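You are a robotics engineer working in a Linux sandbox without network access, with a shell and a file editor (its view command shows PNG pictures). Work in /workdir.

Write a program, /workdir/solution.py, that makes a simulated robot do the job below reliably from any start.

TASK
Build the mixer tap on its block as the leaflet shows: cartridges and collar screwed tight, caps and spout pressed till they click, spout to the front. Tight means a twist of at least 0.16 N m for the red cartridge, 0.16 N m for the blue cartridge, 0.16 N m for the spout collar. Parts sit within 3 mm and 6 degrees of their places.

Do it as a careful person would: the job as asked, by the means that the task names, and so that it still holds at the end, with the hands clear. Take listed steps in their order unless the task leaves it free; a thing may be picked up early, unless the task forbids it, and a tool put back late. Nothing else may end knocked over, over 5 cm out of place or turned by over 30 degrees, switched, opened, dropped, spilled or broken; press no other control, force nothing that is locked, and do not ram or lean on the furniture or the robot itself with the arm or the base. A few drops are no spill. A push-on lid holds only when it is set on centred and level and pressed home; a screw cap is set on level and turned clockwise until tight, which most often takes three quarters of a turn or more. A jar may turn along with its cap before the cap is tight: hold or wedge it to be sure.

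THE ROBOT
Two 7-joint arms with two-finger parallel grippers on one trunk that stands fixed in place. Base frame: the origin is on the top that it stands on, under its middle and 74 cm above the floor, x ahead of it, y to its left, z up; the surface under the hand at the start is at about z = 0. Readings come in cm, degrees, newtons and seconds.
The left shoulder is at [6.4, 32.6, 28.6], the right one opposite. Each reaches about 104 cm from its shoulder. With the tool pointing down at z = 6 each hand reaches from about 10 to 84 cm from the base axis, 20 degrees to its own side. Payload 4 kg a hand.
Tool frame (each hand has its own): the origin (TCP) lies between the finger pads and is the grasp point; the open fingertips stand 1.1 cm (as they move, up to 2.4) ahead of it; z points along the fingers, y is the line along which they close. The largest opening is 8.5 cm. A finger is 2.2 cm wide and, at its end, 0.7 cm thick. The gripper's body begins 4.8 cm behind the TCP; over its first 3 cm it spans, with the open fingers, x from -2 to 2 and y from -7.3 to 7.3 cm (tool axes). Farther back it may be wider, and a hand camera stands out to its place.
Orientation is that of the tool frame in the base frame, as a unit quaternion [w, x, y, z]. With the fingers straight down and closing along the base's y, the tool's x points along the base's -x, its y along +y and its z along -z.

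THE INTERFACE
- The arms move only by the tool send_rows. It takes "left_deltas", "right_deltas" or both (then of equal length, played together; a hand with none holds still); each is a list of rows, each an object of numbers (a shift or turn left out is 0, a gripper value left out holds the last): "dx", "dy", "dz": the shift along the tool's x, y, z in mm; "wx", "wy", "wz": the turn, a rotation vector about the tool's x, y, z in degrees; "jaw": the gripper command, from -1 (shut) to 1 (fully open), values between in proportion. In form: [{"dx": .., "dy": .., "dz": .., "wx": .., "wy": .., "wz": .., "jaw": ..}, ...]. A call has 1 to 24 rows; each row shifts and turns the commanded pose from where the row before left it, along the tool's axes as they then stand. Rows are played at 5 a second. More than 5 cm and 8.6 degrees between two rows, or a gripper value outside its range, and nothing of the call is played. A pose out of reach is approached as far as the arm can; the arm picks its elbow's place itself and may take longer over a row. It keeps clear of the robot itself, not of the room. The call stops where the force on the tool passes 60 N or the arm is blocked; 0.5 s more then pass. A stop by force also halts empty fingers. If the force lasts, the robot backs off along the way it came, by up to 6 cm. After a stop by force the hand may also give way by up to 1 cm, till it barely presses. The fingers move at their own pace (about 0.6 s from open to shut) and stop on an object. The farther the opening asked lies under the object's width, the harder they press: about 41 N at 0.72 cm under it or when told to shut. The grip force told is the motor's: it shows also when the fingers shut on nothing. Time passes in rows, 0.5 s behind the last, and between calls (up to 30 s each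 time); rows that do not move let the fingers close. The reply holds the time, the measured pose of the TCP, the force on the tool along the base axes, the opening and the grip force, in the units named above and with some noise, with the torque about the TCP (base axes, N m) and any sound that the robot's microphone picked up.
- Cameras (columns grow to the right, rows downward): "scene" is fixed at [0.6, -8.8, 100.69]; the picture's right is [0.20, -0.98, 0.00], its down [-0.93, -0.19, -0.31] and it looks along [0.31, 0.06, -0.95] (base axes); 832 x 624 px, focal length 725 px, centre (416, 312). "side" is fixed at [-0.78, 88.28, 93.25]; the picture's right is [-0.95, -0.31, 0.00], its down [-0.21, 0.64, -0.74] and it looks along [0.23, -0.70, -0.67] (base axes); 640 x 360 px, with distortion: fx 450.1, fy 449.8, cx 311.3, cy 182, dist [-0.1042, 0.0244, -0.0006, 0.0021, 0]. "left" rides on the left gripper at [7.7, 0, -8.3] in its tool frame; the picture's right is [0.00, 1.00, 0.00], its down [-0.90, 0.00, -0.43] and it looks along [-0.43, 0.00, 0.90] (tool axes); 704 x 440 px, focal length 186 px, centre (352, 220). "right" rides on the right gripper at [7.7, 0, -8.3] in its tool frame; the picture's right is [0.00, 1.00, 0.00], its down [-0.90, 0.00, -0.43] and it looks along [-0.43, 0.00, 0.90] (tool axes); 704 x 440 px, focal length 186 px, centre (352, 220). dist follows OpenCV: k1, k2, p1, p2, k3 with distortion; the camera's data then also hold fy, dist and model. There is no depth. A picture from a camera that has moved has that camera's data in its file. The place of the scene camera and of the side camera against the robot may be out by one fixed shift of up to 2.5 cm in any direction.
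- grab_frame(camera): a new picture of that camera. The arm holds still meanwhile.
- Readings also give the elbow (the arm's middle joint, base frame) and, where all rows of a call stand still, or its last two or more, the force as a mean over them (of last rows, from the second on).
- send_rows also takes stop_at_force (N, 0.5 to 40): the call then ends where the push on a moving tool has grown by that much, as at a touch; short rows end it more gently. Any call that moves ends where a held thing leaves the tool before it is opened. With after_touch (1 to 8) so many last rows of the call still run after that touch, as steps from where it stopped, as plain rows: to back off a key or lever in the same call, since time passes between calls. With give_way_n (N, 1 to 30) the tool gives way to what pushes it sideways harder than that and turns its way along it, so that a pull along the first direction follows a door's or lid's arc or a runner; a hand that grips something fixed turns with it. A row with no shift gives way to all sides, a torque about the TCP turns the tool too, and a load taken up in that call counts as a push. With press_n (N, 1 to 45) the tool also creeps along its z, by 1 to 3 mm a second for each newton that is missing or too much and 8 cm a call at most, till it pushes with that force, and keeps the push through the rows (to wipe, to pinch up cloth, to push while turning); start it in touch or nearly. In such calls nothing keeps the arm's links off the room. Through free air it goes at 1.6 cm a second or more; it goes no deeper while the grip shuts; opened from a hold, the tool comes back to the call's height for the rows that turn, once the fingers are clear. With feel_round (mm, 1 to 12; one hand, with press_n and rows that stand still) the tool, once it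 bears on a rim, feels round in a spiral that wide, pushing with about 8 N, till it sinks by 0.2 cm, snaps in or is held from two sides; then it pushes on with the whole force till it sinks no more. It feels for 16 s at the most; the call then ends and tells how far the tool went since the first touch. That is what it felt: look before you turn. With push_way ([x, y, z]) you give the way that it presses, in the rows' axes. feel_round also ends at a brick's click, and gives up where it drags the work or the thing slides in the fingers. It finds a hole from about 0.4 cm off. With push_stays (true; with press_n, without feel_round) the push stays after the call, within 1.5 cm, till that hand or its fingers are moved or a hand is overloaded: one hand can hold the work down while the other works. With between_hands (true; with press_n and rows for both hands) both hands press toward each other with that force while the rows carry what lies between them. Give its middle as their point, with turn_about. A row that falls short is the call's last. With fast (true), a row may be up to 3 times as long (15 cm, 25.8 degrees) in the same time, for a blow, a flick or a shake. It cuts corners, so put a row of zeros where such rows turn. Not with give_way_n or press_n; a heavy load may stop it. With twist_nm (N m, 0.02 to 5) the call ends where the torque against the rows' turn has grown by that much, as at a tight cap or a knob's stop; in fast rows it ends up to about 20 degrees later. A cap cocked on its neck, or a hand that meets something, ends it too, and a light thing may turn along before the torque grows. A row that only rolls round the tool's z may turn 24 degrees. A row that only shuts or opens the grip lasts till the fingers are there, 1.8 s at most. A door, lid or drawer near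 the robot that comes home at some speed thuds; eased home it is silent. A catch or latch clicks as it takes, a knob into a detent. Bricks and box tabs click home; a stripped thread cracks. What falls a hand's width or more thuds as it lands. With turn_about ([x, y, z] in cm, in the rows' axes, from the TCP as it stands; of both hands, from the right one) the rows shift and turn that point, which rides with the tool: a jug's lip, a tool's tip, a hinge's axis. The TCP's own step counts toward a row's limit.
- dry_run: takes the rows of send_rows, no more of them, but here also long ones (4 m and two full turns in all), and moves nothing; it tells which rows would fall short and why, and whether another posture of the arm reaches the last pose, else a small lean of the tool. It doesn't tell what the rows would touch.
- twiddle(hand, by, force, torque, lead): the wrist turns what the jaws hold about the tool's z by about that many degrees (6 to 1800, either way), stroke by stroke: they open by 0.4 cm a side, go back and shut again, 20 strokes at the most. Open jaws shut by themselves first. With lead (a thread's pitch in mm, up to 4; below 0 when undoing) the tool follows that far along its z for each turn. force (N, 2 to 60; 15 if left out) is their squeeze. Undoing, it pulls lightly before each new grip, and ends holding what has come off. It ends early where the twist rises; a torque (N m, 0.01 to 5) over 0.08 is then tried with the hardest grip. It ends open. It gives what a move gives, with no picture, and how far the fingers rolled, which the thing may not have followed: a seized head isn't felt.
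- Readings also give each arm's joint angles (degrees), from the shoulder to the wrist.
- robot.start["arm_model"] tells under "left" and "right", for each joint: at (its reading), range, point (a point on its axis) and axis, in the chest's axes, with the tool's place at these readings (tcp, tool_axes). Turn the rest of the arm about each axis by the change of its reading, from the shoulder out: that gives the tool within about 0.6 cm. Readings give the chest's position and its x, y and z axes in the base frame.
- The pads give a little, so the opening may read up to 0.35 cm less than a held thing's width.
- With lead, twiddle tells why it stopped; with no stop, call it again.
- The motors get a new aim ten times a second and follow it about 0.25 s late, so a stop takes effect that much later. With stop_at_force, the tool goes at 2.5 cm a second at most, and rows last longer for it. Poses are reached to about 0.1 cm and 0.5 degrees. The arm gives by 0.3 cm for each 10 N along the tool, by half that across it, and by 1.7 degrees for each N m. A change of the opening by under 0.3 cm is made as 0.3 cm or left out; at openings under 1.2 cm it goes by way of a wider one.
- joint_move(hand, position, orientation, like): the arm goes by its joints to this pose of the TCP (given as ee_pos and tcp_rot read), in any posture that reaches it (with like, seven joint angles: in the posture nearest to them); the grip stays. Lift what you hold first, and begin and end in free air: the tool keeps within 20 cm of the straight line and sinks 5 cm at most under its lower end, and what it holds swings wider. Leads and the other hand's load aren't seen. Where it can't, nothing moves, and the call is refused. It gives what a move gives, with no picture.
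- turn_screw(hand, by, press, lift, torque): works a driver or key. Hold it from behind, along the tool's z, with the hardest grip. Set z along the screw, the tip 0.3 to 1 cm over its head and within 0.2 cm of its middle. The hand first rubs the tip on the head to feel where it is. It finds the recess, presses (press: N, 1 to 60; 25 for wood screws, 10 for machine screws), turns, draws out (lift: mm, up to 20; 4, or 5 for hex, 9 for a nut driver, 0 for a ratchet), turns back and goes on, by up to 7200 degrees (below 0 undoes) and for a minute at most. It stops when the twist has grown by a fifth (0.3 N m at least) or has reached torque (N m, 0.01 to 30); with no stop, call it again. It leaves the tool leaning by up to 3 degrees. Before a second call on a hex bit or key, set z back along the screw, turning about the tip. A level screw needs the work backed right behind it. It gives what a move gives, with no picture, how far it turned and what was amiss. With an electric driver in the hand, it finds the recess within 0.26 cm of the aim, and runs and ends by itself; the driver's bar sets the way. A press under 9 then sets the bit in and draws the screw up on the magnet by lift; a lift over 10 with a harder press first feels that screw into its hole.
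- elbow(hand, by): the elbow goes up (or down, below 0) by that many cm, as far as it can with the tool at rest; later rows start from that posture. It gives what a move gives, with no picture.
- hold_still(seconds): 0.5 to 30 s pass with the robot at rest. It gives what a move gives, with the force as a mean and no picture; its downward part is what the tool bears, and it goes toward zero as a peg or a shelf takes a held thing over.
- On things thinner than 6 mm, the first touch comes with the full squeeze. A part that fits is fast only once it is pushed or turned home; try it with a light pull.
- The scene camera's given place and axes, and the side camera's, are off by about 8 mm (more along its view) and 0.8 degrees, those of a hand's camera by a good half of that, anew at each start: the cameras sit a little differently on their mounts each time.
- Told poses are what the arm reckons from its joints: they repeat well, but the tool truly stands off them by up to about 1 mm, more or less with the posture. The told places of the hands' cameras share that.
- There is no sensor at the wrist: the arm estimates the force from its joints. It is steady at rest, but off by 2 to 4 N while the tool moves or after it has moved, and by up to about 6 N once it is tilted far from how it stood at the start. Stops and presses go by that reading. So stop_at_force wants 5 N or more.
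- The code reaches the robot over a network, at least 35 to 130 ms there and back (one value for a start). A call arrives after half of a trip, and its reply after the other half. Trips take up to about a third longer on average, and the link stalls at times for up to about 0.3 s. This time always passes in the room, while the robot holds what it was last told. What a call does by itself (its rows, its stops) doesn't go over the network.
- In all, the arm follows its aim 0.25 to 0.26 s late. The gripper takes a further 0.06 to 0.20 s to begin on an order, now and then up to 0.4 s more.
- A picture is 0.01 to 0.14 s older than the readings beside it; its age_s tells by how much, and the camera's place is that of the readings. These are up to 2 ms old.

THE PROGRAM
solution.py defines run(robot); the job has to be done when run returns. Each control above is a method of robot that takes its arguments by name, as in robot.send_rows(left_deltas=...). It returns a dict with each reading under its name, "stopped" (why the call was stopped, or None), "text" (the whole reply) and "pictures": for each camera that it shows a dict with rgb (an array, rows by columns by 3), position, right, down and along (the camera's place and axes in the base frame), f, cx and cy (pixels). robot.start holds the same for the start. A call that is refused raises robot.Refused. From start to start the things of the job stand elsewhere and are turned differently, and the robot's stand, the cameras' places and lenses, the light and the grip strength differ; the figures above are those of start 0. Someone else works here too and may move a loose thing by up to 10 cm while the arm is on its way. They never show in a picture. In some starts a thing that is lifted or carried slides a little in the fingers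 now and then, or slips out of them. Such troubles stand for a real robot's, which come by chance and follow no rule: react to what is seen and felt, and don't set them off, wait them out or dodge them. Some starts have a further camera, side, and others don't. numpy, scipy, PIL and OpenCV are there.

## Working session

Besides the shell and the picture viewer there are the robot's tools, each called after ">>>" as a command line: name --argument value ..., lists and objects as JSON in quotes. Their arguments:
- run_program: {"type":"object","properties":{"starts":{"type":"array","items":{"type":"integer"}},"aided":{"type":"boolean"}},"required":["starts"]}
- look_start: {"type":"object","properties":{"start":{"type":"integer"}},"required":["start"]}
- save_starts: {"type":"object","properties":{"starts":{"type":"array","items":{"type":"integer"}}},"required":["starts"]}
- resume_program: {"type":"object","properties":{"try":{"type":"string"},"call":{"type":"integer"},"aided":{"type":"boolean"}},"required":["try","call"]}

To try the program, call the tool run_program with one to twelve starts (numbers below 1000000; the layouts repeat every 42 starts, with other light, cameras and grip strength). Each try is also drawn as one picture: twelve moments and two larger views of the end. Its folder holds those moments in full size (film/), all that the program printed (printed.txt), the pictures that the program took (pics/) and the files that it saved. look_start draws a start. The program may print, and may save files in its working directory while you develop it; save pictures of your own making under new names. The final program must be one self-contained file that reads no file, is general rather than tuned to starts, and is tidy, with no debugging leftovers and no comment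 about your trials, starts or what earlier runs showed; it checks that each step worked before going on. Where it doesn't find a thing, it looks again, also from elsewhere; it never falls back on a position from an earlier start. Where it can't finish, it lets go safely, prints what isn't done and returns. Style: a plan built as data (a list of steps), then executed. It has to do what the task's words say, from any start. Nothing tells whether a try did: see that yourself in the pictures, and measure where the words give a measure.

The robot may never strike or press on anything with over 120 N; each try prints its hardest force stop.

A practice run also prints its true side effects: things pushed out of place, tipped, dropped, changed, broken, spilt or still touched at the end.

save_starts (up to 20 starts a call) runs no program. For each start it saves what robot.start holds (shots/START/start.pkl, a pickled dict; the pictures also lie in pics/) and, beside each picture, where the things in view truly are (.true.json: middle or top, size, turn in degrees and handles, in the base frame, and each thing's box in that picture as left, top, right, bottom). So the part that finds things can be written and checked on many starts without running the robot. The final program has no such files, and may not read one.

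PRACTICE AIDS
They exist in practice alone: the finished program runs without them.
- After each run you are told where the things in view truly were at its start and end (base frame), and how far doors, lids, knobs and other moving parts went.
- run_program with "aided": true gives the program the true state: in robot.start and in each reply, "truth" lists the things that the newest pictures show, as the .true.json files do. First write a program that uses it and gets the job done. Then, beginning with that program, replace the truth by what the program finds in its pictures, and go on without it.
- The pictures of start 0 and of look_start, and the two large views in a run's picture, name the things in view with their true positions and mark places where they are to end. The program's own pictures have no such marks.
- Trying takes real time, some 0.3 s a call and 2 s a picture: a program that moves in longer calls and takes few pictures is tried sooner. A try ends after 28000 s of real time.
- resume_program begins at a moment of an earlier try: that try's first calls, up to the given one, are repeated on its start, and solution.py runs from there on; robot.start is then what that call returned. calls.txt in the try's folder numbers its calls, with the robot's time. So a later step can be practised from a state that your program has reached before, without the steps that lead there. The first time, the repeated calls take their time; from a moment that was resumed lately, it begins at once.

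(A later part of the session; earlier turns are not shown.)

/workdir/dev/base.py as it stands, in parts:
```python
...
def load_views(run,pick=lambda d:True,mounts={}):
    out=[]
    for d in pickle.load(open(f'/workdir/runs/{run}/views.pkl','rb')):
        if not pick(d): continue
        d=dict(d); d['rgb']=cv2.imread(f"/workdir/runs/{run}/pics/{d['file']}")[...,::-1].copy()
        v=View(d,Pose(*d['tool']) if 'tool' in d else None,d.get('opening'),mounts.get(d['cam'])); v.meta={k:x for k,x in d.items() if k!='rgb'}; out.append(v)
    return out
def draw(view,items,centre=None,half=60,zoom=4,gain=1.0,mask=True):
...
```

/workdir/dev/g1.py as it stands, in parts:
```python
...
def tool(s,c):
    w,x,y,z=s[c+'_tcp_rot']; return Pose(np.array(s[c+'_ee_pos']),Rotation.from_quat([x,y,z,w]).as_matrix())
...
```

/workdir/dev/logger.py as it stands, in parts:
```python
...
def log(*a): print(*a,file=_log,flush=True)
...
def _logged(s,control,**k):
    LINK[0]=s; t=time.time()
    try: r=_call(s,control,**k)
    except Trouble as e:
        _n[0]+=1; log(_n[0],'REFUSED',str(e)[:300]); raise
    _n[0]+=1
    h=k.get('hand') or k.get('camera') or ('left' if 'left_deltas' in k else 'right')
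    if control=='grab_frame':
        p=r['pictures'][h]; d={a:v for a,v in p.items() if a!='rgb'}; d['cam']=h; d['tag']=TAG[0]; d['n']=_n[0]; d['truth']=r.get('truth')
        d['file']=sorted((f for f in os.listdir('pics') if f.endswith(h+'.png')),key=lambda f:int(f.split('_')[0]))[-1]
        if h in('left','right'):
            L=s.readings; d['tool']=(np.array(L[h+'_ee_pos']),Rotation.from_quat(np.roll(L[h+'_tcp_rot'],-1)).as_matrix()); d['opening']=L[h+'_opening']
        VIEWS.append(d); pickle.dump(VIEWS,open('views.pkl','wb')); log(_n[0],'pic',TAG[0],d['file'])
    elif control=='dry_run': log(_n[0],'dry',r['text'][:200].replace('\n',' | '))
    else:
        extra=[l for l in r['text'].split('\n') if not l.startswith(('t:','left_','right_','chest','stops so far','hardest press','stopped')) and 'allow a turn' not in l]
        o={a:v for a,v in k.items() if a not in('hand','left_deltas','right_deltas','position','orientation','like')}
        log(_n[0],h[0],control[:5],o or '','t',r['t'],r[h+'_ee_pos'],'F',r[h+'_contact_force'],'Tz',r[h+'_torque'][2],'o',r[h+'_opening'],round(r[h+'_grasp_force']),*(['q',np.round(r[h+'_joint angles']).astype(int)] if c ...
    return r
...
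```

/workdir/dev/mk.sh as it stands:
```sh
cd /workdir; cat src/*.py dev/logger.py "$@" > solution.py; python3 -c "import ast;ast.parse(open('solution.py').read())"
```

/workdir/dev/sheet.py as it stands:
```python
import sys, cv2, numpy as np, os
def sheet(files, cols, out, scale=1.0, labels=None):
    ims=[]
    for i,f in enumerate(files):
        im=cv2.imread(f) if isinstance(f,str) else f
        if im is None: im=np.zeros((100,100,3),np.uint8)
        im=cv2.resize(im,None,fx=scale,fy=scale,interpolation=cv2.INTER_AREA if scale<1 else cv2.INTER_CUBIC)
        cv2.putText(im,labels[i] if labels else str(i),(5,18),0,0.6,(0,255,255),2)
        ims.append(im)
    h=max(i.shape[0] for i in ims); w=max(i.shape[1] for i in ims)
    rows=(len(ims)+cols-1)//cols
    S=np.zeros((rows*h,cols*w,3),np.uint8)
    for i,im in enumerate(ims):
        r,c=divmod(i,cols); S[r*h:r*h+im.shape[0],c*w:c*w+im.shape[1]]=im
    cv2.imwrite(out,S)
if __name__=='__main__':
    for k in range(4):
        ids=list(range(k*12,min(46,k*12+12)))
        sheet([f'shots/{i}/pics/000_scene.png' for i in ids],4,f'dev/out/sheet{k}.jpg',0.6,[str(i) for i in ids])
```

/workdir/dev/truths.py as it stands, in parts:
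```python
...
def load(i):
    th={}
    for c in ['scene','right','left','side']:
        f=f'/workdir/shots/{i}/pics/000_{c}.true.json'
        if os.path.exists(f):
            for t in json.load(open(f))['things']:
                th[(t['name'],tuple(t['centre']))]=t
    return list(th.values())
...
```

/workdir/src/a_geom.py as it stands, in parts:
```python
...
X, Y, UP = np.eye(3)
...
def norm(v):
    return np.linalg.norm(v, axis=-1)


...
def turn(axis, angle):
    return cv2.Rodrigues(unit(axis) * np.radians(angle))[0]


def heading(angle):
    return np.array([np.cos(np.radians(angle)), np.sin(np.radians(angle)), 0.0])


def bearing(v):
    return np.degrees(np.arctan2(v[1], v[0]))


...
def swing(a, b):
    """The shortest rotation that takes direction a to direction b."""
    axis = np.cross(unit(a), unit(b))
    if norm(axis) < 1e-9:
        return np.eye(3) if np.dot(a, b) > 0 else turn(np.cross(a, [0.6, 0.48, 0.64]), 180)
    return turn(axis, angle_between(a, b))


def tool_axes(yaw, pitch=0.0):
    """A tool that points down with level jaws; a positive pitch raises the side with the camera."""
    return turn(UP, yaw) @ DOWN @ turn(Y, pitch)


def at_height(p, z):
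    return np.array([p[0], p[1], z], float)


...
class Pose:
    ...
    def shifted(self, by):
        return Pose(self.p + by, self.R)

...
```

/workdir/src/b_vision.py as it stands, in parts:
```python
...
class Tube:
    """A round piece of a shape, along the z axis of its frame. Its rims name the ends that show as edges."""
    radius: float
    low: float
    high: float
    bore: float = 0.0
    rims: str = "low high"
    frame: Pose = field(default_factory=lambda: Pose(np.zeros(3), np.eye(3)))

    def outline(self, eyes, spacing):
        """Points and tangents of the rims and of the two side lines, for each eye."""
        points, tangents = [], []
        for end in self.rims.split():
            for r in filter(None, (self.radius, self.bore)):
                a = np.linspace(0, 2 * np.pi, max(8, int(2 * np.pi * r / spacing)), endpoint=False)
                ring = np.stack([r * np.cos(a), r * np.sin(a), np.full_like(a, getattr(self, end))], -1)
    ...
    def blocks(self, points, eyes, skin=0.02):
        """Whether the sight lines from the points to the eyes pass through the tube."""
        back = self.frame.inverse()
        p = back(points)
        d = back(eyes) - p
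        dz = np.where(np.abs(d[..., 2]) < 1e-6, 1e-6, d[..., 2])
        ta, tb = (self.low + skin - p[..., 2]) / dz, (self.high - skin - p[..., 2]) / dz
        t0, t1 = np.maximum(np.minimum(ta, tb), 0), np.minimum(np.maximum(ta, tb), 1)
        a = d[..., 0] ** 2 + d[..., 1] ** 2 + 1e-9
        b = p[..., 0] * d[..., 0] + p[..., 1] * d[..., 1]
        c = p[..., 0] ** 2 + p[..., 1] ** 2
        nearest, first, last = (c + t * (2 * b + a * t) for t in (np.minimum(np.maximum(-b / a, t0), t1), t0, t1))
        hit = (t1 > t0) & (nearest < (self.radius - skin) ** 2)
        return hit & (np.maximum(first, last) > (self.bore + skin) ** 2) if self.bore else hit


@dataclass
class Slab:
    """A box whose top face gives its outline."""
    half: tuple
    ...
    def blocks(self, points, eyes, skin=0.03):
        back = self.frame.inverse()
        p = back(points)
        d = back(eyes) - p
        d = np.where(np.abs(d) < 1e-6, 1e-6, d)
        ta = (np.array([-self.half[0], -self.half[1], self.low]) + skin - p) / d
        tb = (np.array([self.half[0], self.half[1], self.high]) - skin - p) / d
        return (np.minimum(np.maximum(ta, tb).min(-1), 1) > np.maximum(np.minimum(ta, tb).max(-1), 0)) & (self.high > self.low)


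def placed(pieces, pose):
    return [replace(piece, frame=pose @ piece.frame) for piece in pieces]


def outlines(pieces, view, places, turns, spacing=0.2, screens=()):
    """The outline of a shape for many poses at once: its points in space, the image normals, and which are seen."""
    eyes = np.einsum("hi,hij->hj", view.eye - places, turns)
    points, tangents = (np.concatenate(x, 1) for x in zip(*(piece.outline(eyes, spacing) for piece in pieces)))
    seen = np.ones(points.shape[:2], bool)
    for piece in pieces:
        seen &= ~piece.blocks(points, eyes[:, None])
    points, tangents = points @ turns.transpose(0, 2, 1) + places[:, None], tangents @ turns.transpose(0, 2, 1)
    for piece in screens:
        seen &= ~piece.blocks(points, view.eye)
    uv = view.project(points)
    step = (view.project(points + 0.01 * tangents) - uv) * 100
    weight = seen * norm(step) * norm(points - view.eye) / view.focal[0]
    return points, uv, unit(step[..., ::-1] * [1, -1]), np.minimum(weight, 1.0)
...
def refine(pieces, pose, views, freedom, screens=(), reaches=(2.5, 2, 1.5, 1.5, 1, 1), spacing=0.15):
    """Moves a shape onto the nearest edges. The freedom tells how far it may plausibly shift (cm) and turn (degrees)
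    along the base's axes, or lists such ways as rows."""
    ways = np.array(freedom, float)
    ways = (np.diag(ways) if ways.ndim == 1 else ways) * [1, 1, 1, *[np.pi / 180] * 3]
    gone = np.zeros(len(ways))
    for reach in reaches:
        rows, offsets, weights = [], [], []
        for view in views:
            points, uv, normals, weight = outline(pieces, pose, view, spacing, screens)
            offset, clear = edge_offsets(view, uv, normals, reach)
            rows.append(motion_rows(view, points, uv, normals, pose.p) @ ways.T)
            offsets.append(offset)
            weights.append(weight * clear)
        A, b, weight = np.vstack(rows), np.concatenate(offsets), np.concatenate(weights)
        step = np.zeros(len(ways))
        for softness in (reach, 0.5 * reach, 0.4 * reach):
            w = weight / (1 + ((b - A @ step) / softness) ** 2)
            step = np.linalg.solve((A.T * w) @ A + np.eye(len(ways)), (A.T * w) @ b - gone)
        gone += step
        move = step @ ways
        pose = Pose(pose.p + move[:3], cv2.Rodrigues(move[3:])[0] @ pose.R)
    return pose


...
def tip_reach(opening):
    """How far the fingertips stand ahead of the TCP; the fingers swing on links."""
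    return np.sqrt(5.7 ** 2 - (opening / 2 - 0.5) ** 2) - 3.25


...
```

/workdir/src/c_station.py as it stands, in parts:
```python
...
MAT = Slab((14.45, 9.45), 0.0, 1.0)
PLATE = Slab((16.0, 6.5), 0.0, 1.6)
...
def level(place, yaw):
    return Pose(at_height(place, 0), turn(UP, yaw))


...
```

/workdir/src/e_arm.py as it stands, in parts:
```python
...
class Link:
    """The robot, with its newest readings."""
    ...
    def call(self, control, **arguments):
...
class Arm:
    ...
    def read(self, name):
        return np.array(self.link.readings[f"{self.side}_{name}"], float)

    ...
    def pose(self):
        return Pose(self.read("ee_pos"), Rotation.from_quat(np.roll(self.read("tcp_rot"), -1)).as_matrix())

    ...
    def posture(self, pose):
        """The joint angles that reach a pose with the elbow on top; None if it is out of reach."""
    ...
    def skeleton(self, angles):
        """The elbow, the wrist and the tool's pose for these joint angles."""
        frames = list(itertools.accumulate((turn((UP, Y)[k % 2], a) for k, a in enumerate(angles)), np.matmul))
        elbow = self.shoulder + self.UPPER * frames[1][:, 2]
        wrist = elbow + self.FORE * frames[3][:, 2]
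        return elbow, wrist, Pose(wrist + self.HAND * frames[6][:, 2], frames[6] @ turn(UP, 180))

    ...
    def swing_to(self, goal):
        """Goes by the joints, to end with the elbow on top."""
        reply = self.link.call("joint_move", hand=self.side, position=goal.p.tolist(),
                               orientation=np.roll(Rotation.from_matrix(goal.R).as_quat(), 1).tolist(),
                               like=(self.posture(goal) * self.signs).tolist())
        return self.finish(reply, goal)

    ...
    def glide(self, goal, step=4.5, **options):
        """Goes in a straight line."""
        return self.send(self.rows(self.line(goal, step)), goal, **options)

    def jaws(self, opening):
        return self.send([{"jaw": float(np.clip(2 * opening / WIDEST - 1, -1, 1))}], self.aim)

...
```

View /workdir/dev/out/a.jpg

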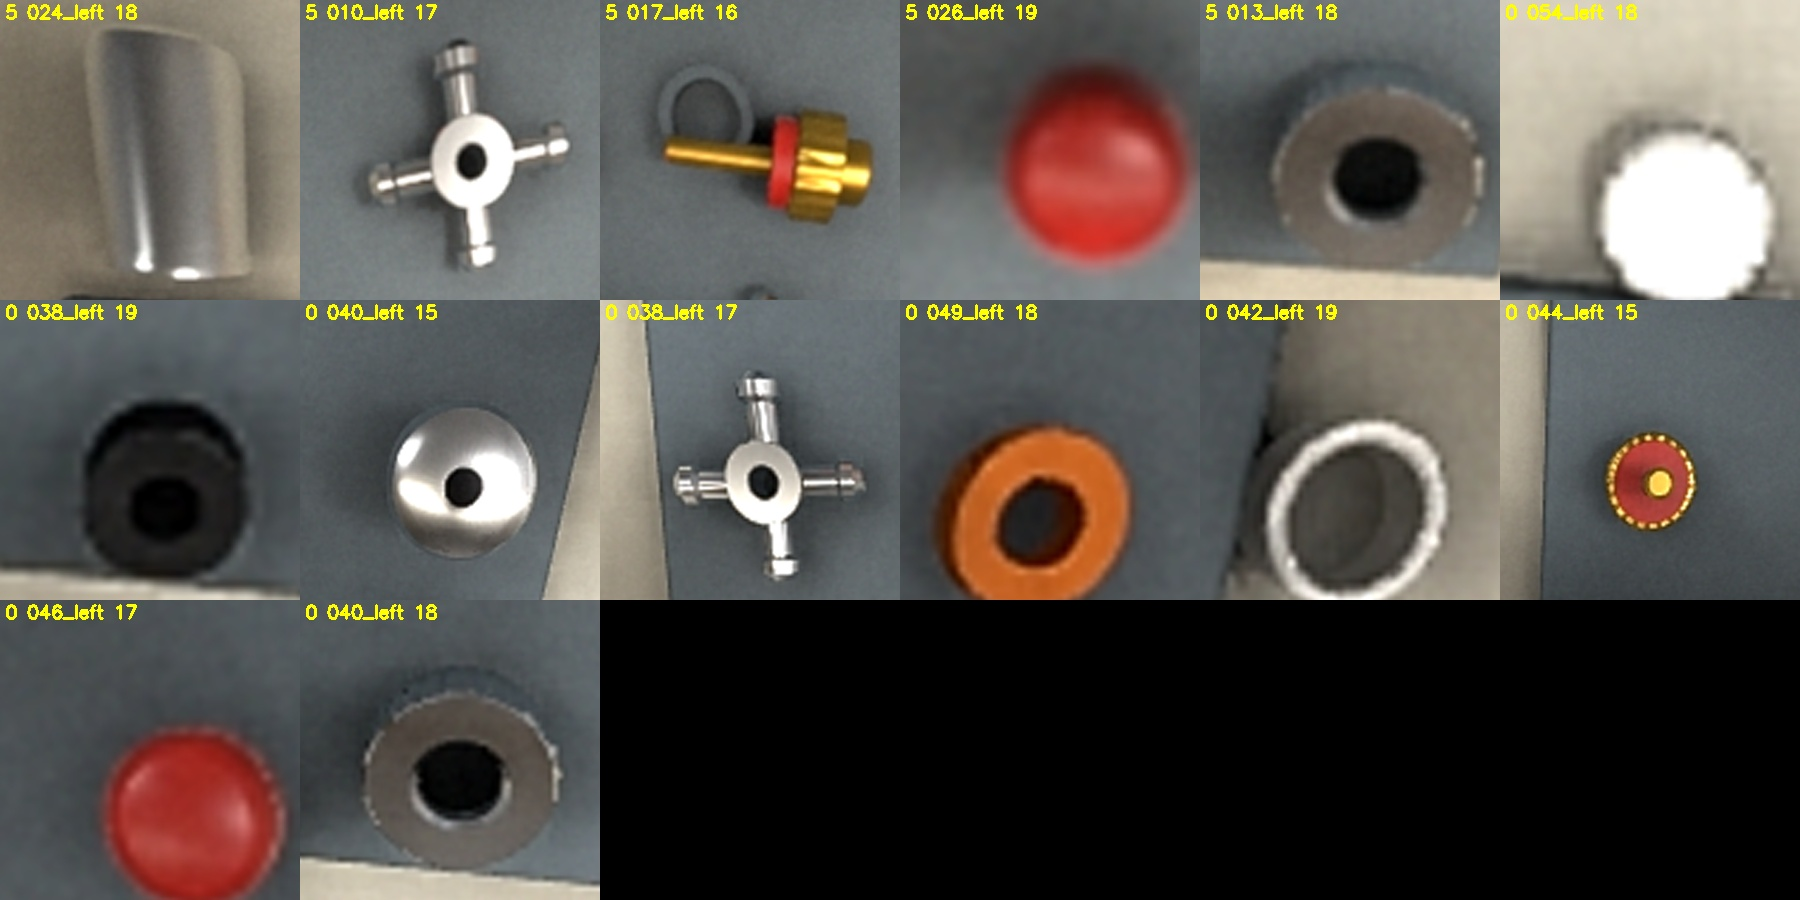

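```bash
cd /workdir; python3 - <<'E'
import re
s=open('src/b_vision.py').read()
s=s.replace('''        return hit & (np.maximum(first, last) > (self.bore + skin) ** 2) if self.bore else hit
''','''        return hit & (np.maximum(first, last) > (self.bore + skin) ** 2) if self.bore else hit

    def distance(self, points):
        p = (points - self.frame.p) @ self.frame.R
        return outside(norm(p[..., :2]) - self.radius, np.maximum(self.low - p[..., 2], p[..., 2] - self.high))
''')
s=s.replace('''np.maximum(np.minimum(ta, tb).max(-1), 0)) & (self.high > self.low)
''','''np.maximum(np.minimum(ta, tb).max(-1), 0)) & (self.high > self.low)

    def distance(self, points):
        x, y, z = np.moveaxis((points - self.frame.p) @ self.frame.R, -1, 0)
        return outside(outside(np.abs(x) - self.half[0], np.abs(y) - self.half[1]), np.maximum(self.low - z, z - self.high))


def outside(a, b):
    """The signed distance from a solid, given those from two of its bounds that meet squarely."""
    return np.hypot(np.maximum(a, 0), np.maximum(b, 0)) + np.minimum(np.maximum(a, b), 0)


def offset(x, y=0.0, z=0.0):
    return Pose(np.array([x, y, z], float), np.eye(3))


def rod(a, b, radius, rims=""):
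    way = np.subtract(b, a)
    return Tube(radius, 0.0, norm(way), 0.0, rims, Pose(np.array(a, float), swing(UP, way)))
''')
s=s.replace("field(default_factory=lambda: Pose(np.zeros(3), np.eye(3)))","field(default_factory=lambda: offset(0))")
s=s.replace("return np.sqrt(5.7 ** 2 - (opening / 2 - 0.5) ** 2) - 3.25","return np.sqrt(5.75 ** 2 - (opening / 2 - 0.57) ** 2) - 3.3")
s=s.replace("        offset, clear = edge_offsets","        gap, clear = edge_offsets").replace("offsets.append(offset)","offsets.append(gap)")
open('src/b_vision.py','w').write(s)
E
cat > src/d_parts.py <<'E'


# ----------------------------------------------------------------------------------------------
# The parts. Each shape stands on the origin of its frame.
# ----------------------------------------------------------------------------------------------

@dataclass
class Kind:
    name: str
    pieces: list
    height: float
    width: float          # where the fingers hold it
    band: tuple           # the heights between which they hold it


def spout_pieces(stem=10.8, bend=5.2, radius=0.8):
    arch = [[bend - bend * np.cos(a), 0, stem + bend * np.sin(a)] for a in np.linspace(0, np.pi, 11)]
    return [Tube(radius, 0, stem, 0, ""), *(rod(a, b, radius) for a, b in zip(arch, arch[1:])),
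            Tube(radius, 9.4, stem, 0, "", offset(2 * bend)), Tube(1.05, 7.9, 9.4, 0, "low high", offset(2 * bend))]


def handle_pieces():
    ways = [heading(a) for a in range(0, 360, 90)]
    return [Tube(1.05, 0, 1.8, 0.4), *(rod(1.05 * way + 0.9 * UP, 2.2 * way + 0.9 * UP, 0.35) for way in ways),
            *(rod(2.2 * way + 0.9 * UP, 2.7 * way + 0.9 * UP, 0.47, "low high") for way in ways)]


CARTRIDGE = [Tube(0.93, 0, 0.85), Tube(1.55, 0.85, 2.3), Tube(1.25, 2.3, 2.95), Tube(0.35, 2.95, 5.9)]
KINDS = {kind.name: kind for kind in (
    Kind("inlet filter", [Tube(0.95, 0, 1.2)], 1.2, 1.9, (0.45, 1.2)),
    Kind("valve seal", [Tube(0.95, 0, 1.0, 0.38)], 1.0, 1.9, (0.35, 1.0)),
    Kind("red cartridge", CARTRIDGE, 5.9, 3.1, (1.1, 2.3)),
    Kind("blue cartridge", CARTRIDGE, 5.9, 3.1, (1.1, 2.3)),
    Kind("chrome shroud", [Tube(2.05, 0, 5.1), Tube(0.5, 5.1, 5.6, 0, "high")], 5.6, 4.1, (2.6, 5.1)),
    Kind("cross handle", handle_pieces(), 1.8, 5.6, (0.2, 1.4)),
    Kind("red index cap", [Tube(1.05, 0, 1.1)], 1.3, 2.1, (0.3, 1.1)),
    Kind("blue index cap", [Tube(1.05, 0, 1.1)], 1.3, 2.1, (0.3, 1.1)),
    Kind("spout seal", [Tube(1.2, 0, 1.0, 0.55)], 1.0, 2.4, (0.35, 1.0)),
    Kind("spout bush", [Tube(1.2, 0, 1.6, 0.95)], 1.6, 2.4, (0.7, 1.6)),
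    Kind("spout collar", [Tube(2.1, 0, 1.9, 0.95)], 1.9, 4.2, (0.4, 1.9)),
    Kind("spout", spout_pieces(), 16.8, 1.6, (12.0, 16.8)),
)}


@dataclass(eq=False)
class Part:
    kind: Kind
    pose: Pose

    @property
    def pieces(self):
        return placed(self.kind.pieces, self.pose)

    @property
    def middle(self):
        return self.pose(self.kind.height / 2 * UP)
E
cat > src/f_room.py <<'E'


# ----------------------------------------------------------------------------------------------
# Keeping clear
# ----------------------------------------------------------------------------------------------

def hand_balls(opening):
    """Balls (x, y, z, radius) that make up the hand and the wrist, in the tool's frame. All but the fingers'
    balls are a little larger than life."""
    half, tip = opening / 2, tip_reach(opening)
    balls = [(0, 0, -10, 4.5), (-4, 0, -11, 2.4), (5.5, 0, -11, 2.6), (8.5, 0, -10, 2.8)]
    balls += [(0, 0, z, 5.0) for z in (-14, -18, -22, -26, -31)]
    for side in (-1, 1):
        balls += [(x, side * (half + 0.37), tip - 0.37 - 0.7 * k, 0.37) for x in (-0.73, 0, 0.73) for k in range(4)]
        for x in (-1, 1):
            balls += [(0.6 * x, side * (half + 0.8), tip - 3.2, 0.7), (x, side * (half + 1.3), tip - 4.6, 1.15),
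                      (0.6 * x, side * (half + 2.3), tip - 5.6, 1.4)]
        balls += [(0, side * (half / 2 + 3.3), -7, 2.4), (5.6, side * 2.6, -14.5, 2.8)]
    return np.array(balls, float)


def load_balls(kind, hold):
    """Balls round a held part, in the tool's frame."""
    return np.array([(*piece.frame(z * UP), piece.radius) for piece in placed(kind.pieces, hold)
                     for z in np.linspace(piece.low, piece.high, 2 + int((piece.high - piece.low) / 2))])


def limb_balls(arm, angles):
    elbow, wrist, _ = arm.skeleton(angles)
    points = np.vstack([np.linspace(arm.shoulder, elbow, 8)[3:], np.linspace(elbow, wrist, 7)[1:]])
    return np.column_stack([points, np.full(len(points), 6.0)])


def carried(balls, pose):
    return np.column_stack([pose(balls[:, :3]), balls[:, 3]])


def clearance(balls, solids):
    return min((solid.distance(balls[..., :3]) - balls[..., 3]).min() for solid in solids)


def fixtures(mats, block, arms):
    """What stands fixed: table, mats, block, leaflet, wall with its ledge, camera post and the arms' columns."""
    station = Pose((mats[0].p + mats[1].p) / 2, mats[0].R)
    leaflet = Slab((14.0, 27.0), -6.0, 0.0, offset(17) @ Pose(np.zeros(3), turn(Y, -55)) @ offset(14))
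    room = [Slab((200, 200), -10.0, 0.0), leaflet, Slab((20, 200), 0.0, 200.0, offset(55)), Slab((20, 200), 65.0, 120.0, offset(33))]
    body = [PLATE, Slab((11.6, 2.6), 1.6, 3.6), Tube(1.6, 3.6, 6.6), *(Tube(1.6, 3.6, 7.2, frame=offset(x)) for x in (-9, 9))]
    columns = [Tube(radius, low, high, frame=offset(*arm.shoulder[:2])) for arm in arms for radius, low, high in ((5, 0, 20), (7.5, 20, 34))]
    return [*placed(room, station), *placed(body, block), *(replace(MAT, frame=mat) for mat in mats), *columns,
            Tube(8.0, 0.0, 17.0, frame=offset(2, 2)), Tube(5.0, 0.0, 110.0, frame=offset(-1, 2))]


def grip_on(kind, spin, pitch):
    """The tool's pose in the part's frame for a grip from above, with the lowest corner of the fingertips at the
    foot of the part's band."""
    axes = tool_axes(spin, pitch)
    side = 1 if pitch >= 0 else -1
    corner = np.array([-1.1 * side, 0, tip_reach(kind.width)])
    inward = 1.1 * np.cos(np.radians(pitch)) - 0.5 * abs(np.sin(np.radians(pitch))) if abs(pitch) < 45 else 0.4
    return Pose(kind.band[0] * UP - side * inward * tool_axes(spin)[:, 0] - axes @ corner, axes)
E
cat > dev/aid.py <<'E'

class Aid:
    def __init__(s,robot,mats=None,T=None,spout=None):
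        s.link=Link(robot); s.L,s.R=Arm(s.link,'left'),Arm(s.link,'right'); s.T=list(robot.start.get('truth') or [])
        s.mats=[level([37,24],-6),level([31,-35],-6)]; s.spout=Part(KINDS['spout'],Pose(np.array([41.3,-42.6,1]),turn(UP,173)))
        s.B=level([27.3,-12.0],-176)
    def see(s,cam='scene',show=(),tag=''):
        TAG[0]=tag; r=s.link.call('grab_frame',camera=cam)
        if cam=='scene': s.T=r['truth']
        for t in r['truth']:
            if any(n in t['name'] for n in show): log('   ',t['name'],t['centre'],'tilt',t['tilt'],'yaw',t['yaw'])
    def parts(s):
        out=[s.spout]
        for t in s.T:
            if t['name'] in KINDS:
                k=KINDS[t['name']]; out.append(Part(k,Pose(np.array(t['centre'])-k.height/2*UP,turn(UP,t['yaw']))))
        return out
    def find(s,name,near):
        return min((t for t in s.parts() if t.kind.name==name),key=lambda t:norm(np.subtract(t.pose.p[:2],near[:2])))
    def solids(s,skip=None):
        return fixtures(s.mats,s.B,(s.L,s.R))+[q for p in s.parts() if skip is None or norm(p.pose.p-skip.pose.p)>.01 for q in p.pieces]
    def go(s,a,goal,z=23):
        if a.aim.p[2]<z-.1: a.glide(Pose(at_height(a.aim.p,z),a.aim.R))
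        a.swing_to(Pose(at_height(goal.p,max(z,goal.p[2])),goal.R))
        if goal.p[2]<z: a.glide(goal)
    def park(s,a):
        sg=1 if a.side=='left' else -1
        s.go(a,Pose(at_height(a.shoulder+32*heading(sg*65),26),tool_axes(sg*65+180)))
    def out(s,a,p,pitch=0,off=0): return tool_axes(bearing(np.array(p)-a.shoulder)+180+off,pitch)
    def best(s,a,cands,opening,skip=None):
        sol=s.solids(skip); res=[]
        for cost,T,x in cands:
            q=a.posture(T)
            if q is None: continue
            c=clearance(np.vstack([carried(hand_balls(opening),T.shifted(h*UP)) for h in (0,2,5,9,14)]),sol)
            res.append((cost+abs(q[6])/60+20*max(0,.25-c),c,T,x))
        r=min(res,key=lambda r:r[0]); log('best',round(r[0],1),'clear',round(r[1],2),r[3]); return r[2],r[3]
    def pick(s,a,name,near,spins=range(0,360,15),kind=None,squeeze=.3):
        p=s.find(name,near); k=kind or p.kind
        T,(spin,pitch)=s.best(a,[(pitch/4,p.pose@grip_on(k,spin,pitch),(spin,pitch)) for spin in spins for pitch in (0,8,16,24,30)],k.width+1.6,p)
        a.jaws(k.width+1.6); s.go(a,T.shifted(5*UP)); s.see(a.side,tag='over '+name); a.glide(T,1.5); a.jaws(k.width-squeeze); s.see(a.side,tag='grip '+name); a.glide(T.shifted(4*UP),2); s.see(a.side,tag='held '+name)
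        return p,k,spin,pitch
    def bring(s,a,held,foot,spins=range(0,360,15),yaw=0,above=1.5):
        p,k,spin,pitch=held
        T,_=s.best(a,[(0,Pose(foot,turn(UP,yaw))@grip_on(k,sp,pitch),sp) for sp in spins],k.width+1,p)
        s.go(a,T.shifted(above*UP)); s.see(a.side,[k.name],'brought '+k.name); return T
E
cat > dev/x.py <<'E'
def run(robot):
    g=Aid(robot); R=g.R
    g.park(g.L); g.see()
    p=np.array([33.,3.,6]); g.go(R,Pose(p,tool_axes(90+180)))
    for o in (0,2,4):
        R.jaws(o); R.glide(Pose(at_height(p,3.2),R.aim.R)); g.see('right',tag='touch'); R.glide(Pose(at_height(p,1.5),R.aim.R),0.15,stop_at_force=6); g.link.call('hold_still',seconds=0.5); R.glide(Pose(at_height(p,4.5),R.aim.R))
    S=g.B([9,0,7.2])
    for name in ('inlet filter','valve seal'):
        h=g.pick(R,name,[30,-40]); T=g.bring(R,h,S)
        R.glide(T.shifted(-0.7*UP),0.15,stop_at_force=6); g.see('right',[name])
        R.jaws(3); R.glide(R.aim.shifted(3*UP)); g.see('right',[name])
        R.glide(Pose(at_height(S,13)-7*R.aim.R[:,0],R.aim.R)); g.see('right',[name],'check')
E
sh dev/mk.sh dev/aid.py dev/x.py
```

```text
(no output)
```

>>> run_program --starts '[0]' --aided true

```text
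start 0: the program ran to its end; ended at 95 s after 64 calls; force stops 0; side effects: none; picture: runs/008_start0/film.png
truly, at the start (base frame, cm): mixer body middle [27.3, -12.0, 3.6], turned -176.0 degrees; inlet filter middle [20.8, 23.4, 0.6], turned 156.0 degrees; valve seal middle [49.2, 21.9, 1.5], turned 45.0 degrees; chrome shroud middle [40.6, 28.2, 3.8], turned 54.0 degrees; cross handle middle [40.6, 17.4, 1.9], turned 2.0 degrees; inlet filter middle [24.2, -40.5, 1.6], turned 151.0 degrees; valve seal middle [41.7, -35.5, 1.5], turned 10.0 degrees; chrome shroud middle [25.8, -34.9, 3.8], turned 56.0 degrees; cross handle middle [42.7, -29.1, 1.9], turned 47.0 degrees; spout seal middle [25.5, 24.8, 1.5], turned -18.0 degrees; spout bush middle [33.8, 34.6, 0.8], turned 177.0 degrees; red cartridge middle [32.3, 18.4, 4.0], turned 84.0 degrees; red index cap middle [27.8, 31.5, 1.7], turned -113.0 degrees; blue cartridge middle [27.6, -29.4, 4.0], turned 84.0 degrees; blue index cap middle [19.1, -41.2, 1.7], turned -15.0 degrees; spout collar middle [47.8, 26.9, 2.0], turned 84.0 degrees
truly, at the end (base frame, cm): mixer body middle [27.3, -12.0, 3.6], turned -176.0 degrees; inlet filter middle [20.8, 23.4, 0.6], turned 156.0 degrees; valve seal middle [49.2, 21.9, 1.5], turned 45.0 degrees; chrome shroud middle [40.6, 28.2, 3.8], turned 54.0 degrees; cross handle middle [40.6, 17.4, 1.9], turned 2.0 degrees; inlet filter middle [23.9, -40.2, 1.6], turned 150.0 degrees; valve seal middle [18.4, -12.7, 4.5], turned 46.0 degrees; chrome shroud middle [25.8, -34.9, 3.8], turned 59.0 degrees; cross handle middle [42.7, -29.1, 1.9], turned 47.0 degrees; spout seal middle [25.5, 24.8, 1.5], turned -18.0 degrees; spout bush middle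 [33.8, 34.6, 0.8], turned 177.0 degrees; red cartridge middle [32.3, 18.4, 4.0], turned 84.0 degrees; red index cap middle [27.8, 31.5, 1.7], turned -113.0 degrees; blue cartridge middle [27.6, -29.4, 4.0], turned 84.0 degrees; blue index cap middle [19.1, -41.2, 1.7], turned -15.0 degrees; spout collar middle [47.8, 26.9, 2.0], turned 84.0 degrees
```

```bash
cd /workdir; cat runs/008_start0/log.txt
```

```text
1 l joint  t 9.6 [19.54, 61.99, 25.99] F [-1.3, -2.4, -0.9] Tz -0.07 o 8.53 0 q [-57   5   9 111  -1  64   2] 
2 pic  003_scene.png
3 r joint  t 15.5 [33.02, 3.0, 23.02] F [1.4, 0.9, 0.8] Tz -0.03 o 8.53 0 q [51 23 -3 92  1 65 36] 
4 r send_  t 16.8 [33.03, 3.05, 6.01] F [0.4, 0.4, 2.0] Tz -0.09 o 8.53 0 
5 r send_  t 18.4 [33.03, 3.04, 5.98] F [-0.7, -0.5, 1.0] Tz -0.08 o 0.0 30 
6 r send_  t 19.1 [32.97, 2.96, 3.22] F [0.8, -0.8, 1.3] Tz 0.13 o 0.0 30 
7 pic touch 009_right.png
8 r send_ {'stop_at_force': 6} t 21.7 [33.01, 3.02, 2.39] F [0.5, 0.2, 0.0] Tz 0.23 o 0.0 29 stopped in row 10 (right hand): the force on the tool changed by as much as was asked; the commanded pose now lies on the row's line, as far along as the tool got
9 r hold_ {'seconds': 0.5} t 22.7 [32.99, 3.0, 2.39] F [0.4, -0.2, -0.3] Tz 0.23 o 0.0 29 
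10 r send_  t 23.5 [33.03, 3.01, 4.52] F [-1.2, 0.2, -1.2] Tz -0.09 o 0.0 29 
11 r send_  t 24.6 [33.01, 2.97, 4.49] F [-1.3, 0.1, -1.1] Tz -0.1 o 2.02 0 
12 r send_  t 25.4 [32.98, 2.96, 3.15] F [0.8, -0.4, 1.1] Tz 0.06 o 2.02 0 
13 pic touch 016_right.png
14 r send_ {'stop_at_force': 6} t 27.9 [32.99, 2.99, 2.41] F [-0.4, -0.8, 2.1] Tz 0.09 o 2.02 0 stopped in row 9 (right hand): the force on the tool changed by as much as was asked; the commanded pose now lies on the row's line, as far along as the tool got
15 r hold_ {'seconds': 0.5} t 28.9 [33.0, 3.01, 2.41] F [0.0, -0.5, 1.7] Tz 0.11 o 2.02 0 
16 r send_  t 29.6 [33.05, 2.97, 4.48] F [1.1, 0.9, 0.0] Tz -0.09 o 2.02 0 
17 r send_  t 30.6 [33.02, 2.97, 4.5] F [0.8, 1.0, -0.2] Tz -0.06 o 4.0 0 
18 r send_  t 31.4 [33.01, 2.97, 3.14] F [-0.4, -0.7, 1.0] Tz 0.16 o 4.0 0 
19 pic touch 023_right.png
20 r send_ {'stop_at_force': 6} t 33.8 [33.03, 3.0, 2.24] F [-0.7, 0.4, 1.6] Tz 0.07 o 4.0 0 stopped in row 9 (right hand): the force on the tool changed by as much as was asked; the commanded pose now lies on the row's line, as far along as the tool got
21 r hold_ {'seconds': 0.5} t 34.8 [33.04, 3.02, 2.24] F [-0.6, 0.4, 1.5] Tz 0.07 o 4.0 0 
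22 r send_  t 35.6 [33.03, 3.04, 4.56] F [0.8, 0.9, 2.4] Tz 0.02 o 4.0 0 
best 29.2 clear -0.87 (240, 16)
23 r send_  t 36.5 [32.98, 2.97, 4.5] F [0.8, -0.6, 1.1] Tz 0.06 o 3.49 0 
24 r send_  t 38.2 [33.0, 2.95, 23.03] F [-0.2, -0.3, -0.7] Tz -0.07 o 3.49 0 
25 r joint  t 48.2 [24.67, -40.23, 22.98] F [0.1, -0.7, 1.2] Tz -0.11 o 3.49 0 q [   1    0    8  125   10   68 -147] 
26 r send_  t 49.5 [24.61, -40.2, 9.07] F [-0.8, -0.8, 2.1] Tz 0.12 o 3.49 0 
27 pic over inlet filter 033_right.png
28 r send_  t 51.0 [24.65, -40.19, 4.4] F [-0.3, 0.1, 11.7] Tz 0.12 o 3.53 1 
29 r send_  t 51.9 [24.24, -40.06, 4.56] F [-6.8, 2.2, 17.0] Tz 0.32 o 1.69 2 
30 pic grip inlet filter 036_right.png
31 r send_  t 52.9 [24.63, -40.25, 8.08] F [0.2, -0.4, 1.0] Tz -0.06 o 1.58 0 
32 pic held inlet filter 038_right.png
best 2.3 clear 0.65 150
33 r send_  t 54.4 [24.6, -40.22, 22.99] F [0.0, 1.0, 0.5] Tz 0.05 o 1.58 0 
34 r joint  t 58.4 [17.85, -12.38, 22.99] F [1.2, 0.7, 0.8] Tz 0.11 o 1.58 0 q [  44    0  -35  124   18   62 -119] 
35 r send_  t 59.6 [17.87, -12.38, 11.83] F [1.5, -0.6, 1.2] Tz 0.22 o 1.58 0 
36 pic brought inlet filter 044_right.png
    inlet filter [20.8, 23.4, 0.6] tilt 0 yaw 156.0
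    inlet filter [23.9, -40.2, 1.6] tilt 0 yaw 150.0
37 r send_ {'stop_at_force': 6} t 63.4 [17.86, -12.33, 9.84] F [1.2, 1.8, 1.6] Tz 0.16 o 1.58 0 stopped in row 15 (right hand): the force on the tool changed by as much as was asked; the commanded pose now lies on the row's line, as far along as the tool got
38 pic  046_right.png
    inlet filter [20.8, 23.4, 0.6] tilt 0 yaw 156.0
    inlet filter [23.9, -40.2, 1.6] tilt 0 yaw 150.0
39 r send_  t 64.4 [17.86, -12.34, 9.83] F [1.3, 1.5, 1.3] Tz 0.18 o 2.99 0 
40 r send_  t 65.1 [17.88, -12.37, 12.81] F [1.9, 0.8, 0.4] Tz -0.21 o 2.99 0 
41 pic  050_right.png
    inlet filter [20.8, 23.4, 0.6] tilt 0 yaw 156.0
    inlet filter [23.9, -40.2, 1.6] tilt 0 yaw 150.0
42 r send_  t 66.1 [12.48, -9.31, 11.05] F [1.6, 0.0, 0.8] Tz 0.14 o 2.99 0 
43 pic check 052_right.png
    inlet filter [20.8, 23.4, 0.6] tilt 0 yaw 156.0
    inlet filter [23.9, -40.2, 1.6] tilt 0 yaw 150.0
best 0.5 clear 0.46 (195, 0)
44 r send_  t 67.5 [12.46, -9.31, 11.04] F [1.5, 0.4, 0.5] Tz 0.16 o 3.53 0 
45 r send_  t 68.6 [12.54, -9.4, 23.03] F [1.3, -0.5, 0.0] Tz 0.08 o 3.53 0 
46 r joint  t 77.5 [41.71, -35.46, 23.05] F [0.7, 0.5, 1.1] Tz -0.15 o 3.53 0 q [ -4  12   0 108   0  60  29] 
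47 r send_  t 78.8 [41.69, -35.48, 8.71] F [-0.5, 0.9, 0.5] Tz 0.33 o 3.53 0 
48 pic over valve seal 058_right.png
49 r send_  t 80.2 [41.73, -35.49, 3.81] F [-0.2, -1.1, 0.1] Tz 0.1 o 3.53 0 
50 r send_  t 81.2 [41.73, -35.49, 3.8] F [-0.1, -1.4, 0.1] Tz 0.1 o 1.76 6 
51 pic grip valve seal 061_right.png
52 r send_  t 82.2 [41.68, -35.48, 7.85] F [0.5, -0.5, 0.2] Tz -0.07 o 1.76 6 
53 pic held valve seal 063_right.png
best 0.0 clear 0.44 240
54 r send_  t 83.8 [41.67, -35.53, 22.99] F [-0.6, -0.6, 0.6] Tz -0.09 o 1.76 6 
55 r joint  t 87.3 [18.27, -12.67, 22.99] F [-0.7, 0.5, 1.1] Tz 0.15 o 1.76 6 q [ 54  -4  -4 126   0  58   2] 
56 r send_  t 88.5 [18.27, -12.67, 11.44] F [0.4, 0.0, 1.8] Tz 0.06 o 1.76 6 
57 pic brought valve seal 068_right.png
    valve seal [49.2, 21.9, 1.5] tilt 0 yaw 45.0
    valve seal [18.3, -12.7, 9.2] tilt 1 yaw 45.0
58 r send_ {'stop_at_force': 6} t 92.0 [18.28, -12.6, 9.62] F [-0.2, 1.3, 2.5] Tz -0.05 o 1.76 6 stopped in row 15 (right hand): the force on the tool changed by as much as was asked; the commanded pose now lies on the row's line, as far along as the tool got
59 pic  071_right.png
    valve seal [49.2, 21.9, 1.5] tilt 0 yaw 45.0
    valve seal [18.3, -12.6, 7.3] tilt 1 yaw 45.0
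60 r send_  t 93.3 [18.28, -12.6, 9.61] F [-0.1, 1.4, 1.8] Tz -0.06 o 3.02 0 
61 r send_  t 94.0 [18.29, -12.62, 12.66] F [0.5, -0.1, 0.9] Tz 0.0 o 3.02 0 
62 pic  074_right.png
    valve seal [49.2, 21.9, 1.5] tilt 0 yaw 45.0
    valve seal [18.4, -12.7, 4.5] tilt 0 yaw 46.0
63 r send_  t 95.4 [15.78, -17.07, 12.87] F [-0.1, -1.0, 0.6] Tz -0.04 o 3.02 0  right hand out of reach, approached as far as the arm can: row 2 (row 2: joint 4 at its end (1 is at the shoulder); short by 1.9 cm and 0.0 degrees)
64 pic check 076_right.png
    valve seal [49.2, 21.9, 1.5] tilt 0 yaw 45.0
    valve seal [18.4, -12.7, 4.5] tilt 0 yaw 46.0
```

```bash
cd /workdir; cat > dev/v.py <<'E'
exec(open('/workdir/dev/base.py').read())
import sys
# usage: v.py run half_w half_h zoom cols n n n ...   (crop round the fingertips)
run=sys.argv[1]; hw,hh,zoom,cols=int(sys.argv[2]),int(sys.argv[3]),float(sys.argv[4]),int(sys.argv[5]); sel=sys.argv[6:]
V=load_views(run,lambda d:str(d['n']) in sel or any(s in d['tag'] for s in sel if not s.isdigit()))
sheet([draw(v,[],v.tool([0,0,2.5]) if v.tool else np.array([27,-12,5.]),(hw,hh),zoom,1.2) for v in V],cols,'dev/out/a.jpg',1,[f"{v.meta['n']} {v.meta['tag']}" for v in V])
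E
python3 dev/v.py 008_start0 75 60 3 4 13 27 48 53 57 59 62 64
```

```text
(no output)
```

View /workdir/dev/out/a.jpg

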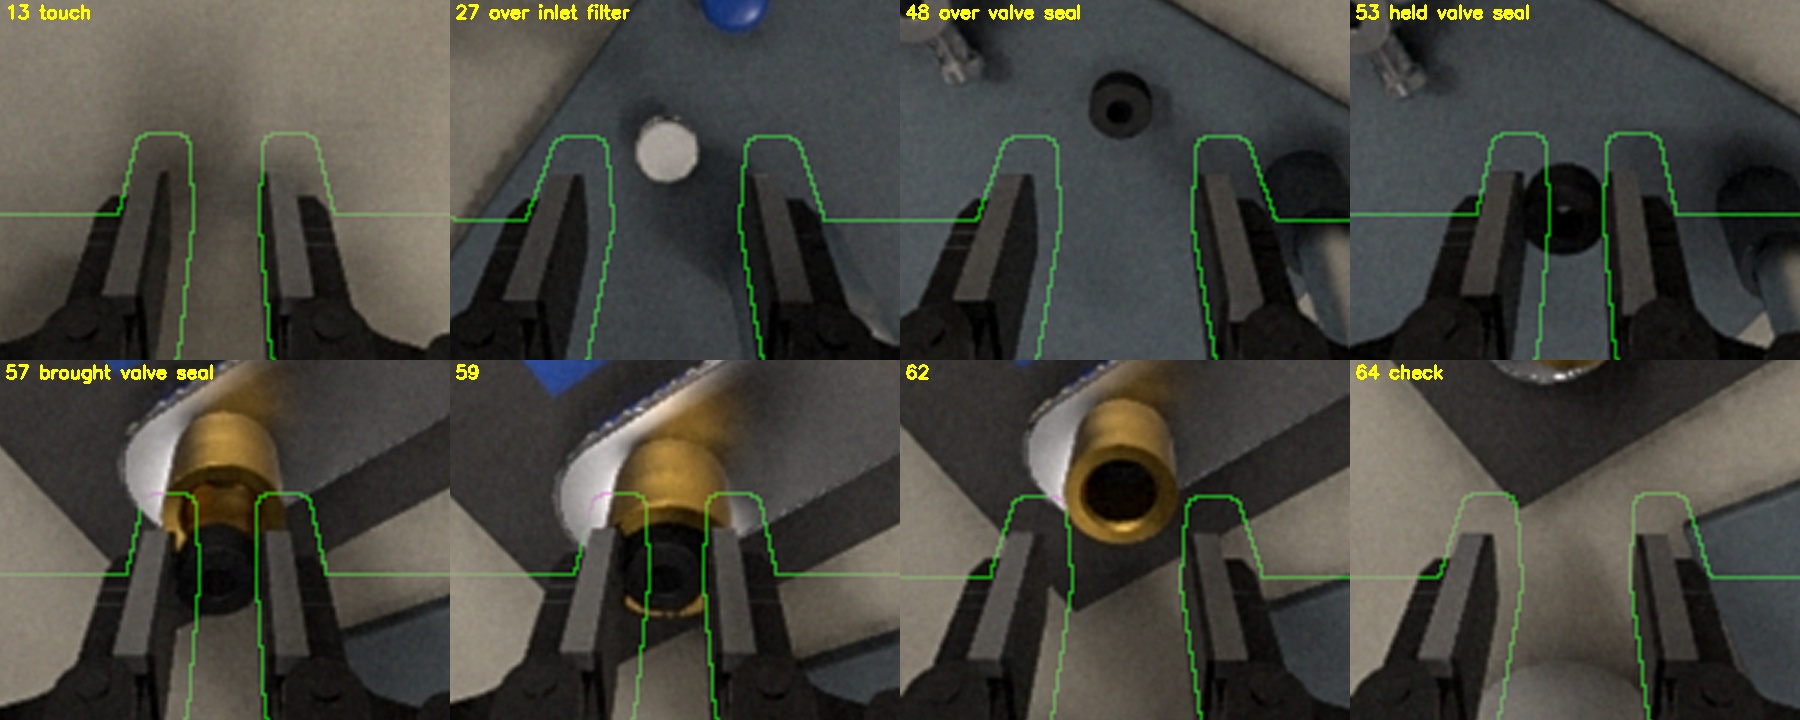

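```bash
cd /workdir; cat > dev/x.py <<'E'
def run(robot):
    g=Aid(robot); A=g.L
    g.park(g.R); g.park(g.L); g.see()
    S=g.B([-9,0,7.2])
    for name in ('inlet filter','valve seal'):
        h=g.pick(A,name,[30,25]); T=g.bring(A,h,S)
        A.glide(T.shifted(-0.7*UP),0.15,stop_at_force=6)
        A.jaws(3); A.glide(A.aim.shifted(3*UP))
        A.glide(Pose(at_height(S,12)-6*at_height(A.aim.R[:,0],0),A.aim.R)); g.see('left',[name],'check')
    name='red cartridge'
    h=g.pick(A,name,[30,25]); T=g.bring(A,h,S)
    A.glide(T.shifted(-1.5*UP),0.15,stop_at_force=7); g.see('left',[name],'set')
    for k in range(3):
        r=g.link.call('twiddle',hand='left',by=180,force=25,torque=0.2,lead=2); A.aim=A.pose; log(A.angles); g.see('left',[name],'tw')
E
sh dev/mk.sh dev/aid.py dev/x.py
cat > dev/lg.sh <<'E'
# compact log of the newest run (or $1), from call $2 on
cd /workdir; r=${1:-$(ls -t runs | head -1)}; [ "$r" = "-" ] && r=$(ls -t runs | head -1); echo $r
sed -e 's/ (right hand)//;s/ (left hand)//;s/the force on the tool changed by as much as was asked; the commanded pose now lies on the row.s line, as far along as the tool got/TOUCH/;s/send_ //' runs/$r/log.txt | awk -v n=${2:-0} '{ if ($1+0>=n && $1 ~ /^[0-9]+$/) on=1; if (on||n==0) print }' | grep -v "${3:-^zzz}" | cut -c1-420
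E
```

```text
(no output)
```

>>> run_program --starts '[0]' --aided true

```text
start 0: the program crashed; ended at 17 s after 3 calls; force stops 0; side effects: none; picture: runs/009_start0/film.png
truly, at the start (base frame, cm): mixer body middle [27.3, -12.0, 3.6], turned -176.0 degrees; inlet filter middle [20.8, 23.4, 0.6], turned 156.0 degrees; valve seal middle [49.2, 21.9, 1.5], turned 45.0 degrees; chrome shroud middle [40.6, 28.2, 3.8], turned 54.0 degrees; cross handle middle [40.6, 17.4, 1.9], turned 2.0 degrees; inlet filter middle [24.2, -40.5, 1.6], turned 151.0 degrees; valve seal middle [41.7, -35.5, 1.5], turned 10.0 degrees; chrome shroud middle [25.8, -34.9, 3.8], turned 56.0 degrees; cross handle middle [42.7, -29.1, 1.9], turned 47.0 degrees; spout seal middle [25.5, 24.8, 1.5], turned -18.0 degrees; spout bush middle [33.8, 34.6, 0.8], turned 177.0 degrees; red cartridge middle [32.3, 18.4, 4.0], turned 84.0 degrees; red index cap middle [27.8, 31.5, 1.7], turned -113.0 degrees; blue cartridge middle [27.6, -29.4, 4.0], turned 84.0 degrees; blue index cap middle [19.1, -41.2, 1.7], turned -15.0 degrees; spout collar middle [47.8, 26.9, 2.0], turned 84.0 degrees
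truly, at the end (base frame, cm): mixer body middle [27.3, -12.0, 3.6], turned -176.0 degrees; inlet filter middle [20.8, 23.4, 0.6], turned 156.0 degrees; valve seal middle [49.2, 21.9, 1.5], turned 45.0 degrees; chrome shroud middle [40.6, 28.2, 3.8], turned 54.0 degrees; cross handle middle [40.6, 17.4, 1.9], turned 2.0 degrees; inlet filter middle [24.2, -40.5, 1.6], turned 151.0 degrees; valve seal middle [41.7, -35.5, 1.5], turned 10.0 degrees; chrome shroud middle [25.8, -34.9, 3.8], turned 56.0 degrees; cross handle middle [42.7, -29.1, 1.9], turned 47.0 degrees; spout seal middle [25.5, 24.8, 1.5], turned -18.0 degrees; spout bush middle [33.8, 34.6, 0.8], turned 177.0 degrees; red cartridge middle [32.3, 18.4, 4.0], turned 84.0 degrees; red index cap middle [27.8, 31.5, 1.7], turned -113.0 degrees; blue cartridge middle [27.6, -29.4, 4.0], turned 84.0 degrees; blue index cap middle [19.1, -41.2, 1.7], turned -15.0 degrees; spout collar middle [47.8, 26.9, 2.0], turned 84.0 degrees
Traceback (most recent call last):
  File "solution.py", line 795, in run
    h=g.pick(A,name,[30,25]); T=g.bring(A,h,S)
  File "solution.py", line 783, in pick
    T,(spin,pitch)=s.best(a,[(pitch/4,p.pose@grip_on(k,spin,pitch),(spin,pitch)) for spin in spins for pitch in (0,8,16,24,30)],k.width+1.6,p)
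                   ~~~~~~^^^^^^^^^^^^^^^^^^^^^^^^^^^^^^^^^^^^^^^^^^^^^^^^^^^^^^^^^^^^^^^^^^^^^^^^^^^^^^^^^^^^^^^^^^^^^^^^^^^^^^^^^^^^^^^^^^^^^
  File "solution.py", line 780, in best
    r=min(res,key=lambda r:r[0]); log('best',round(r[0],1),'clear',round(r[1],2),r[3]); return r[2],r[3]
ValueError: min() iterable argument is empty
```

```bash
cd /workdir; sh dev/lg.sh - 0 ' pic \|Tz [-0-9.]* o [0-9.]* [0-9]* $'
```

```text
009_start0
1 r joint  t 7.7 [19.5, -61.95, 25.99] F [0.2, -0.2, 0.9] Tz -0.09 o 8.53 0 q [-61   5   4 111   0  64   1] 
2 l joint  t 17.2 [19.5, 61.99, 26.05] F [-0.1, -0.4, -0.3] Tz 0.02 o 8.53 0 q [-59   5   7 111   0  64   1] 
```

```bash
cd /workdir; sed -i 's/(pitch\/4,p.pose@grip_on(k,spin,pitch),(spin,pitch)) for spin in spins for pitch in (0,8,16,24,30)/(abs(pitch)\/4,p.pose@grip_on(k,spin,pitch),(spin,pitch)) for spin in spins for pitch in (0,8,16,24,-8,-16,-22,-28)/' dev/aid.py; sh dev/mk.sh dev/aid.py dev/x.py
python3 - <<'E'
exec(open('/workdir/dev/base.py').read())
class Rb: start=pickle.load(open('/workdir/shots/0/start.pkl','rb'))
a=Arm(Link(Rb),'left')
for d in (10,13,16,19,22,25,28):
    print(d,[(p,a.posture(Pose(at_height(a.shoulder+d*X,0),np.eye(3))@grip_on(KINDS['inlet filter'],180,p))[[1,3,5]].round().tolist()) for p in range(0,-45,-3) if a.posture(Pose(at_height(a.shoulder+d*X,0),np.eye(3))@grip_on(KINDS['inlet filter'],180,p)) is not None][:1])
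E
```

```text
10 [(-30, [39.0, 141.0, 30.0])]
13 [(-24, [36.0, 141.0, 27.0])]
16 [(-18, [33.0, 141.0, 24.0])]
19 [(-12, [31.0, 141.0, 19.0])]
22 [(-9, [31.0, 139.0, 19.0])]
25 [(-3, [31.0, 140.0, 13.0])]
28 [(0, [31.0, 137.0, 12.0])]
```

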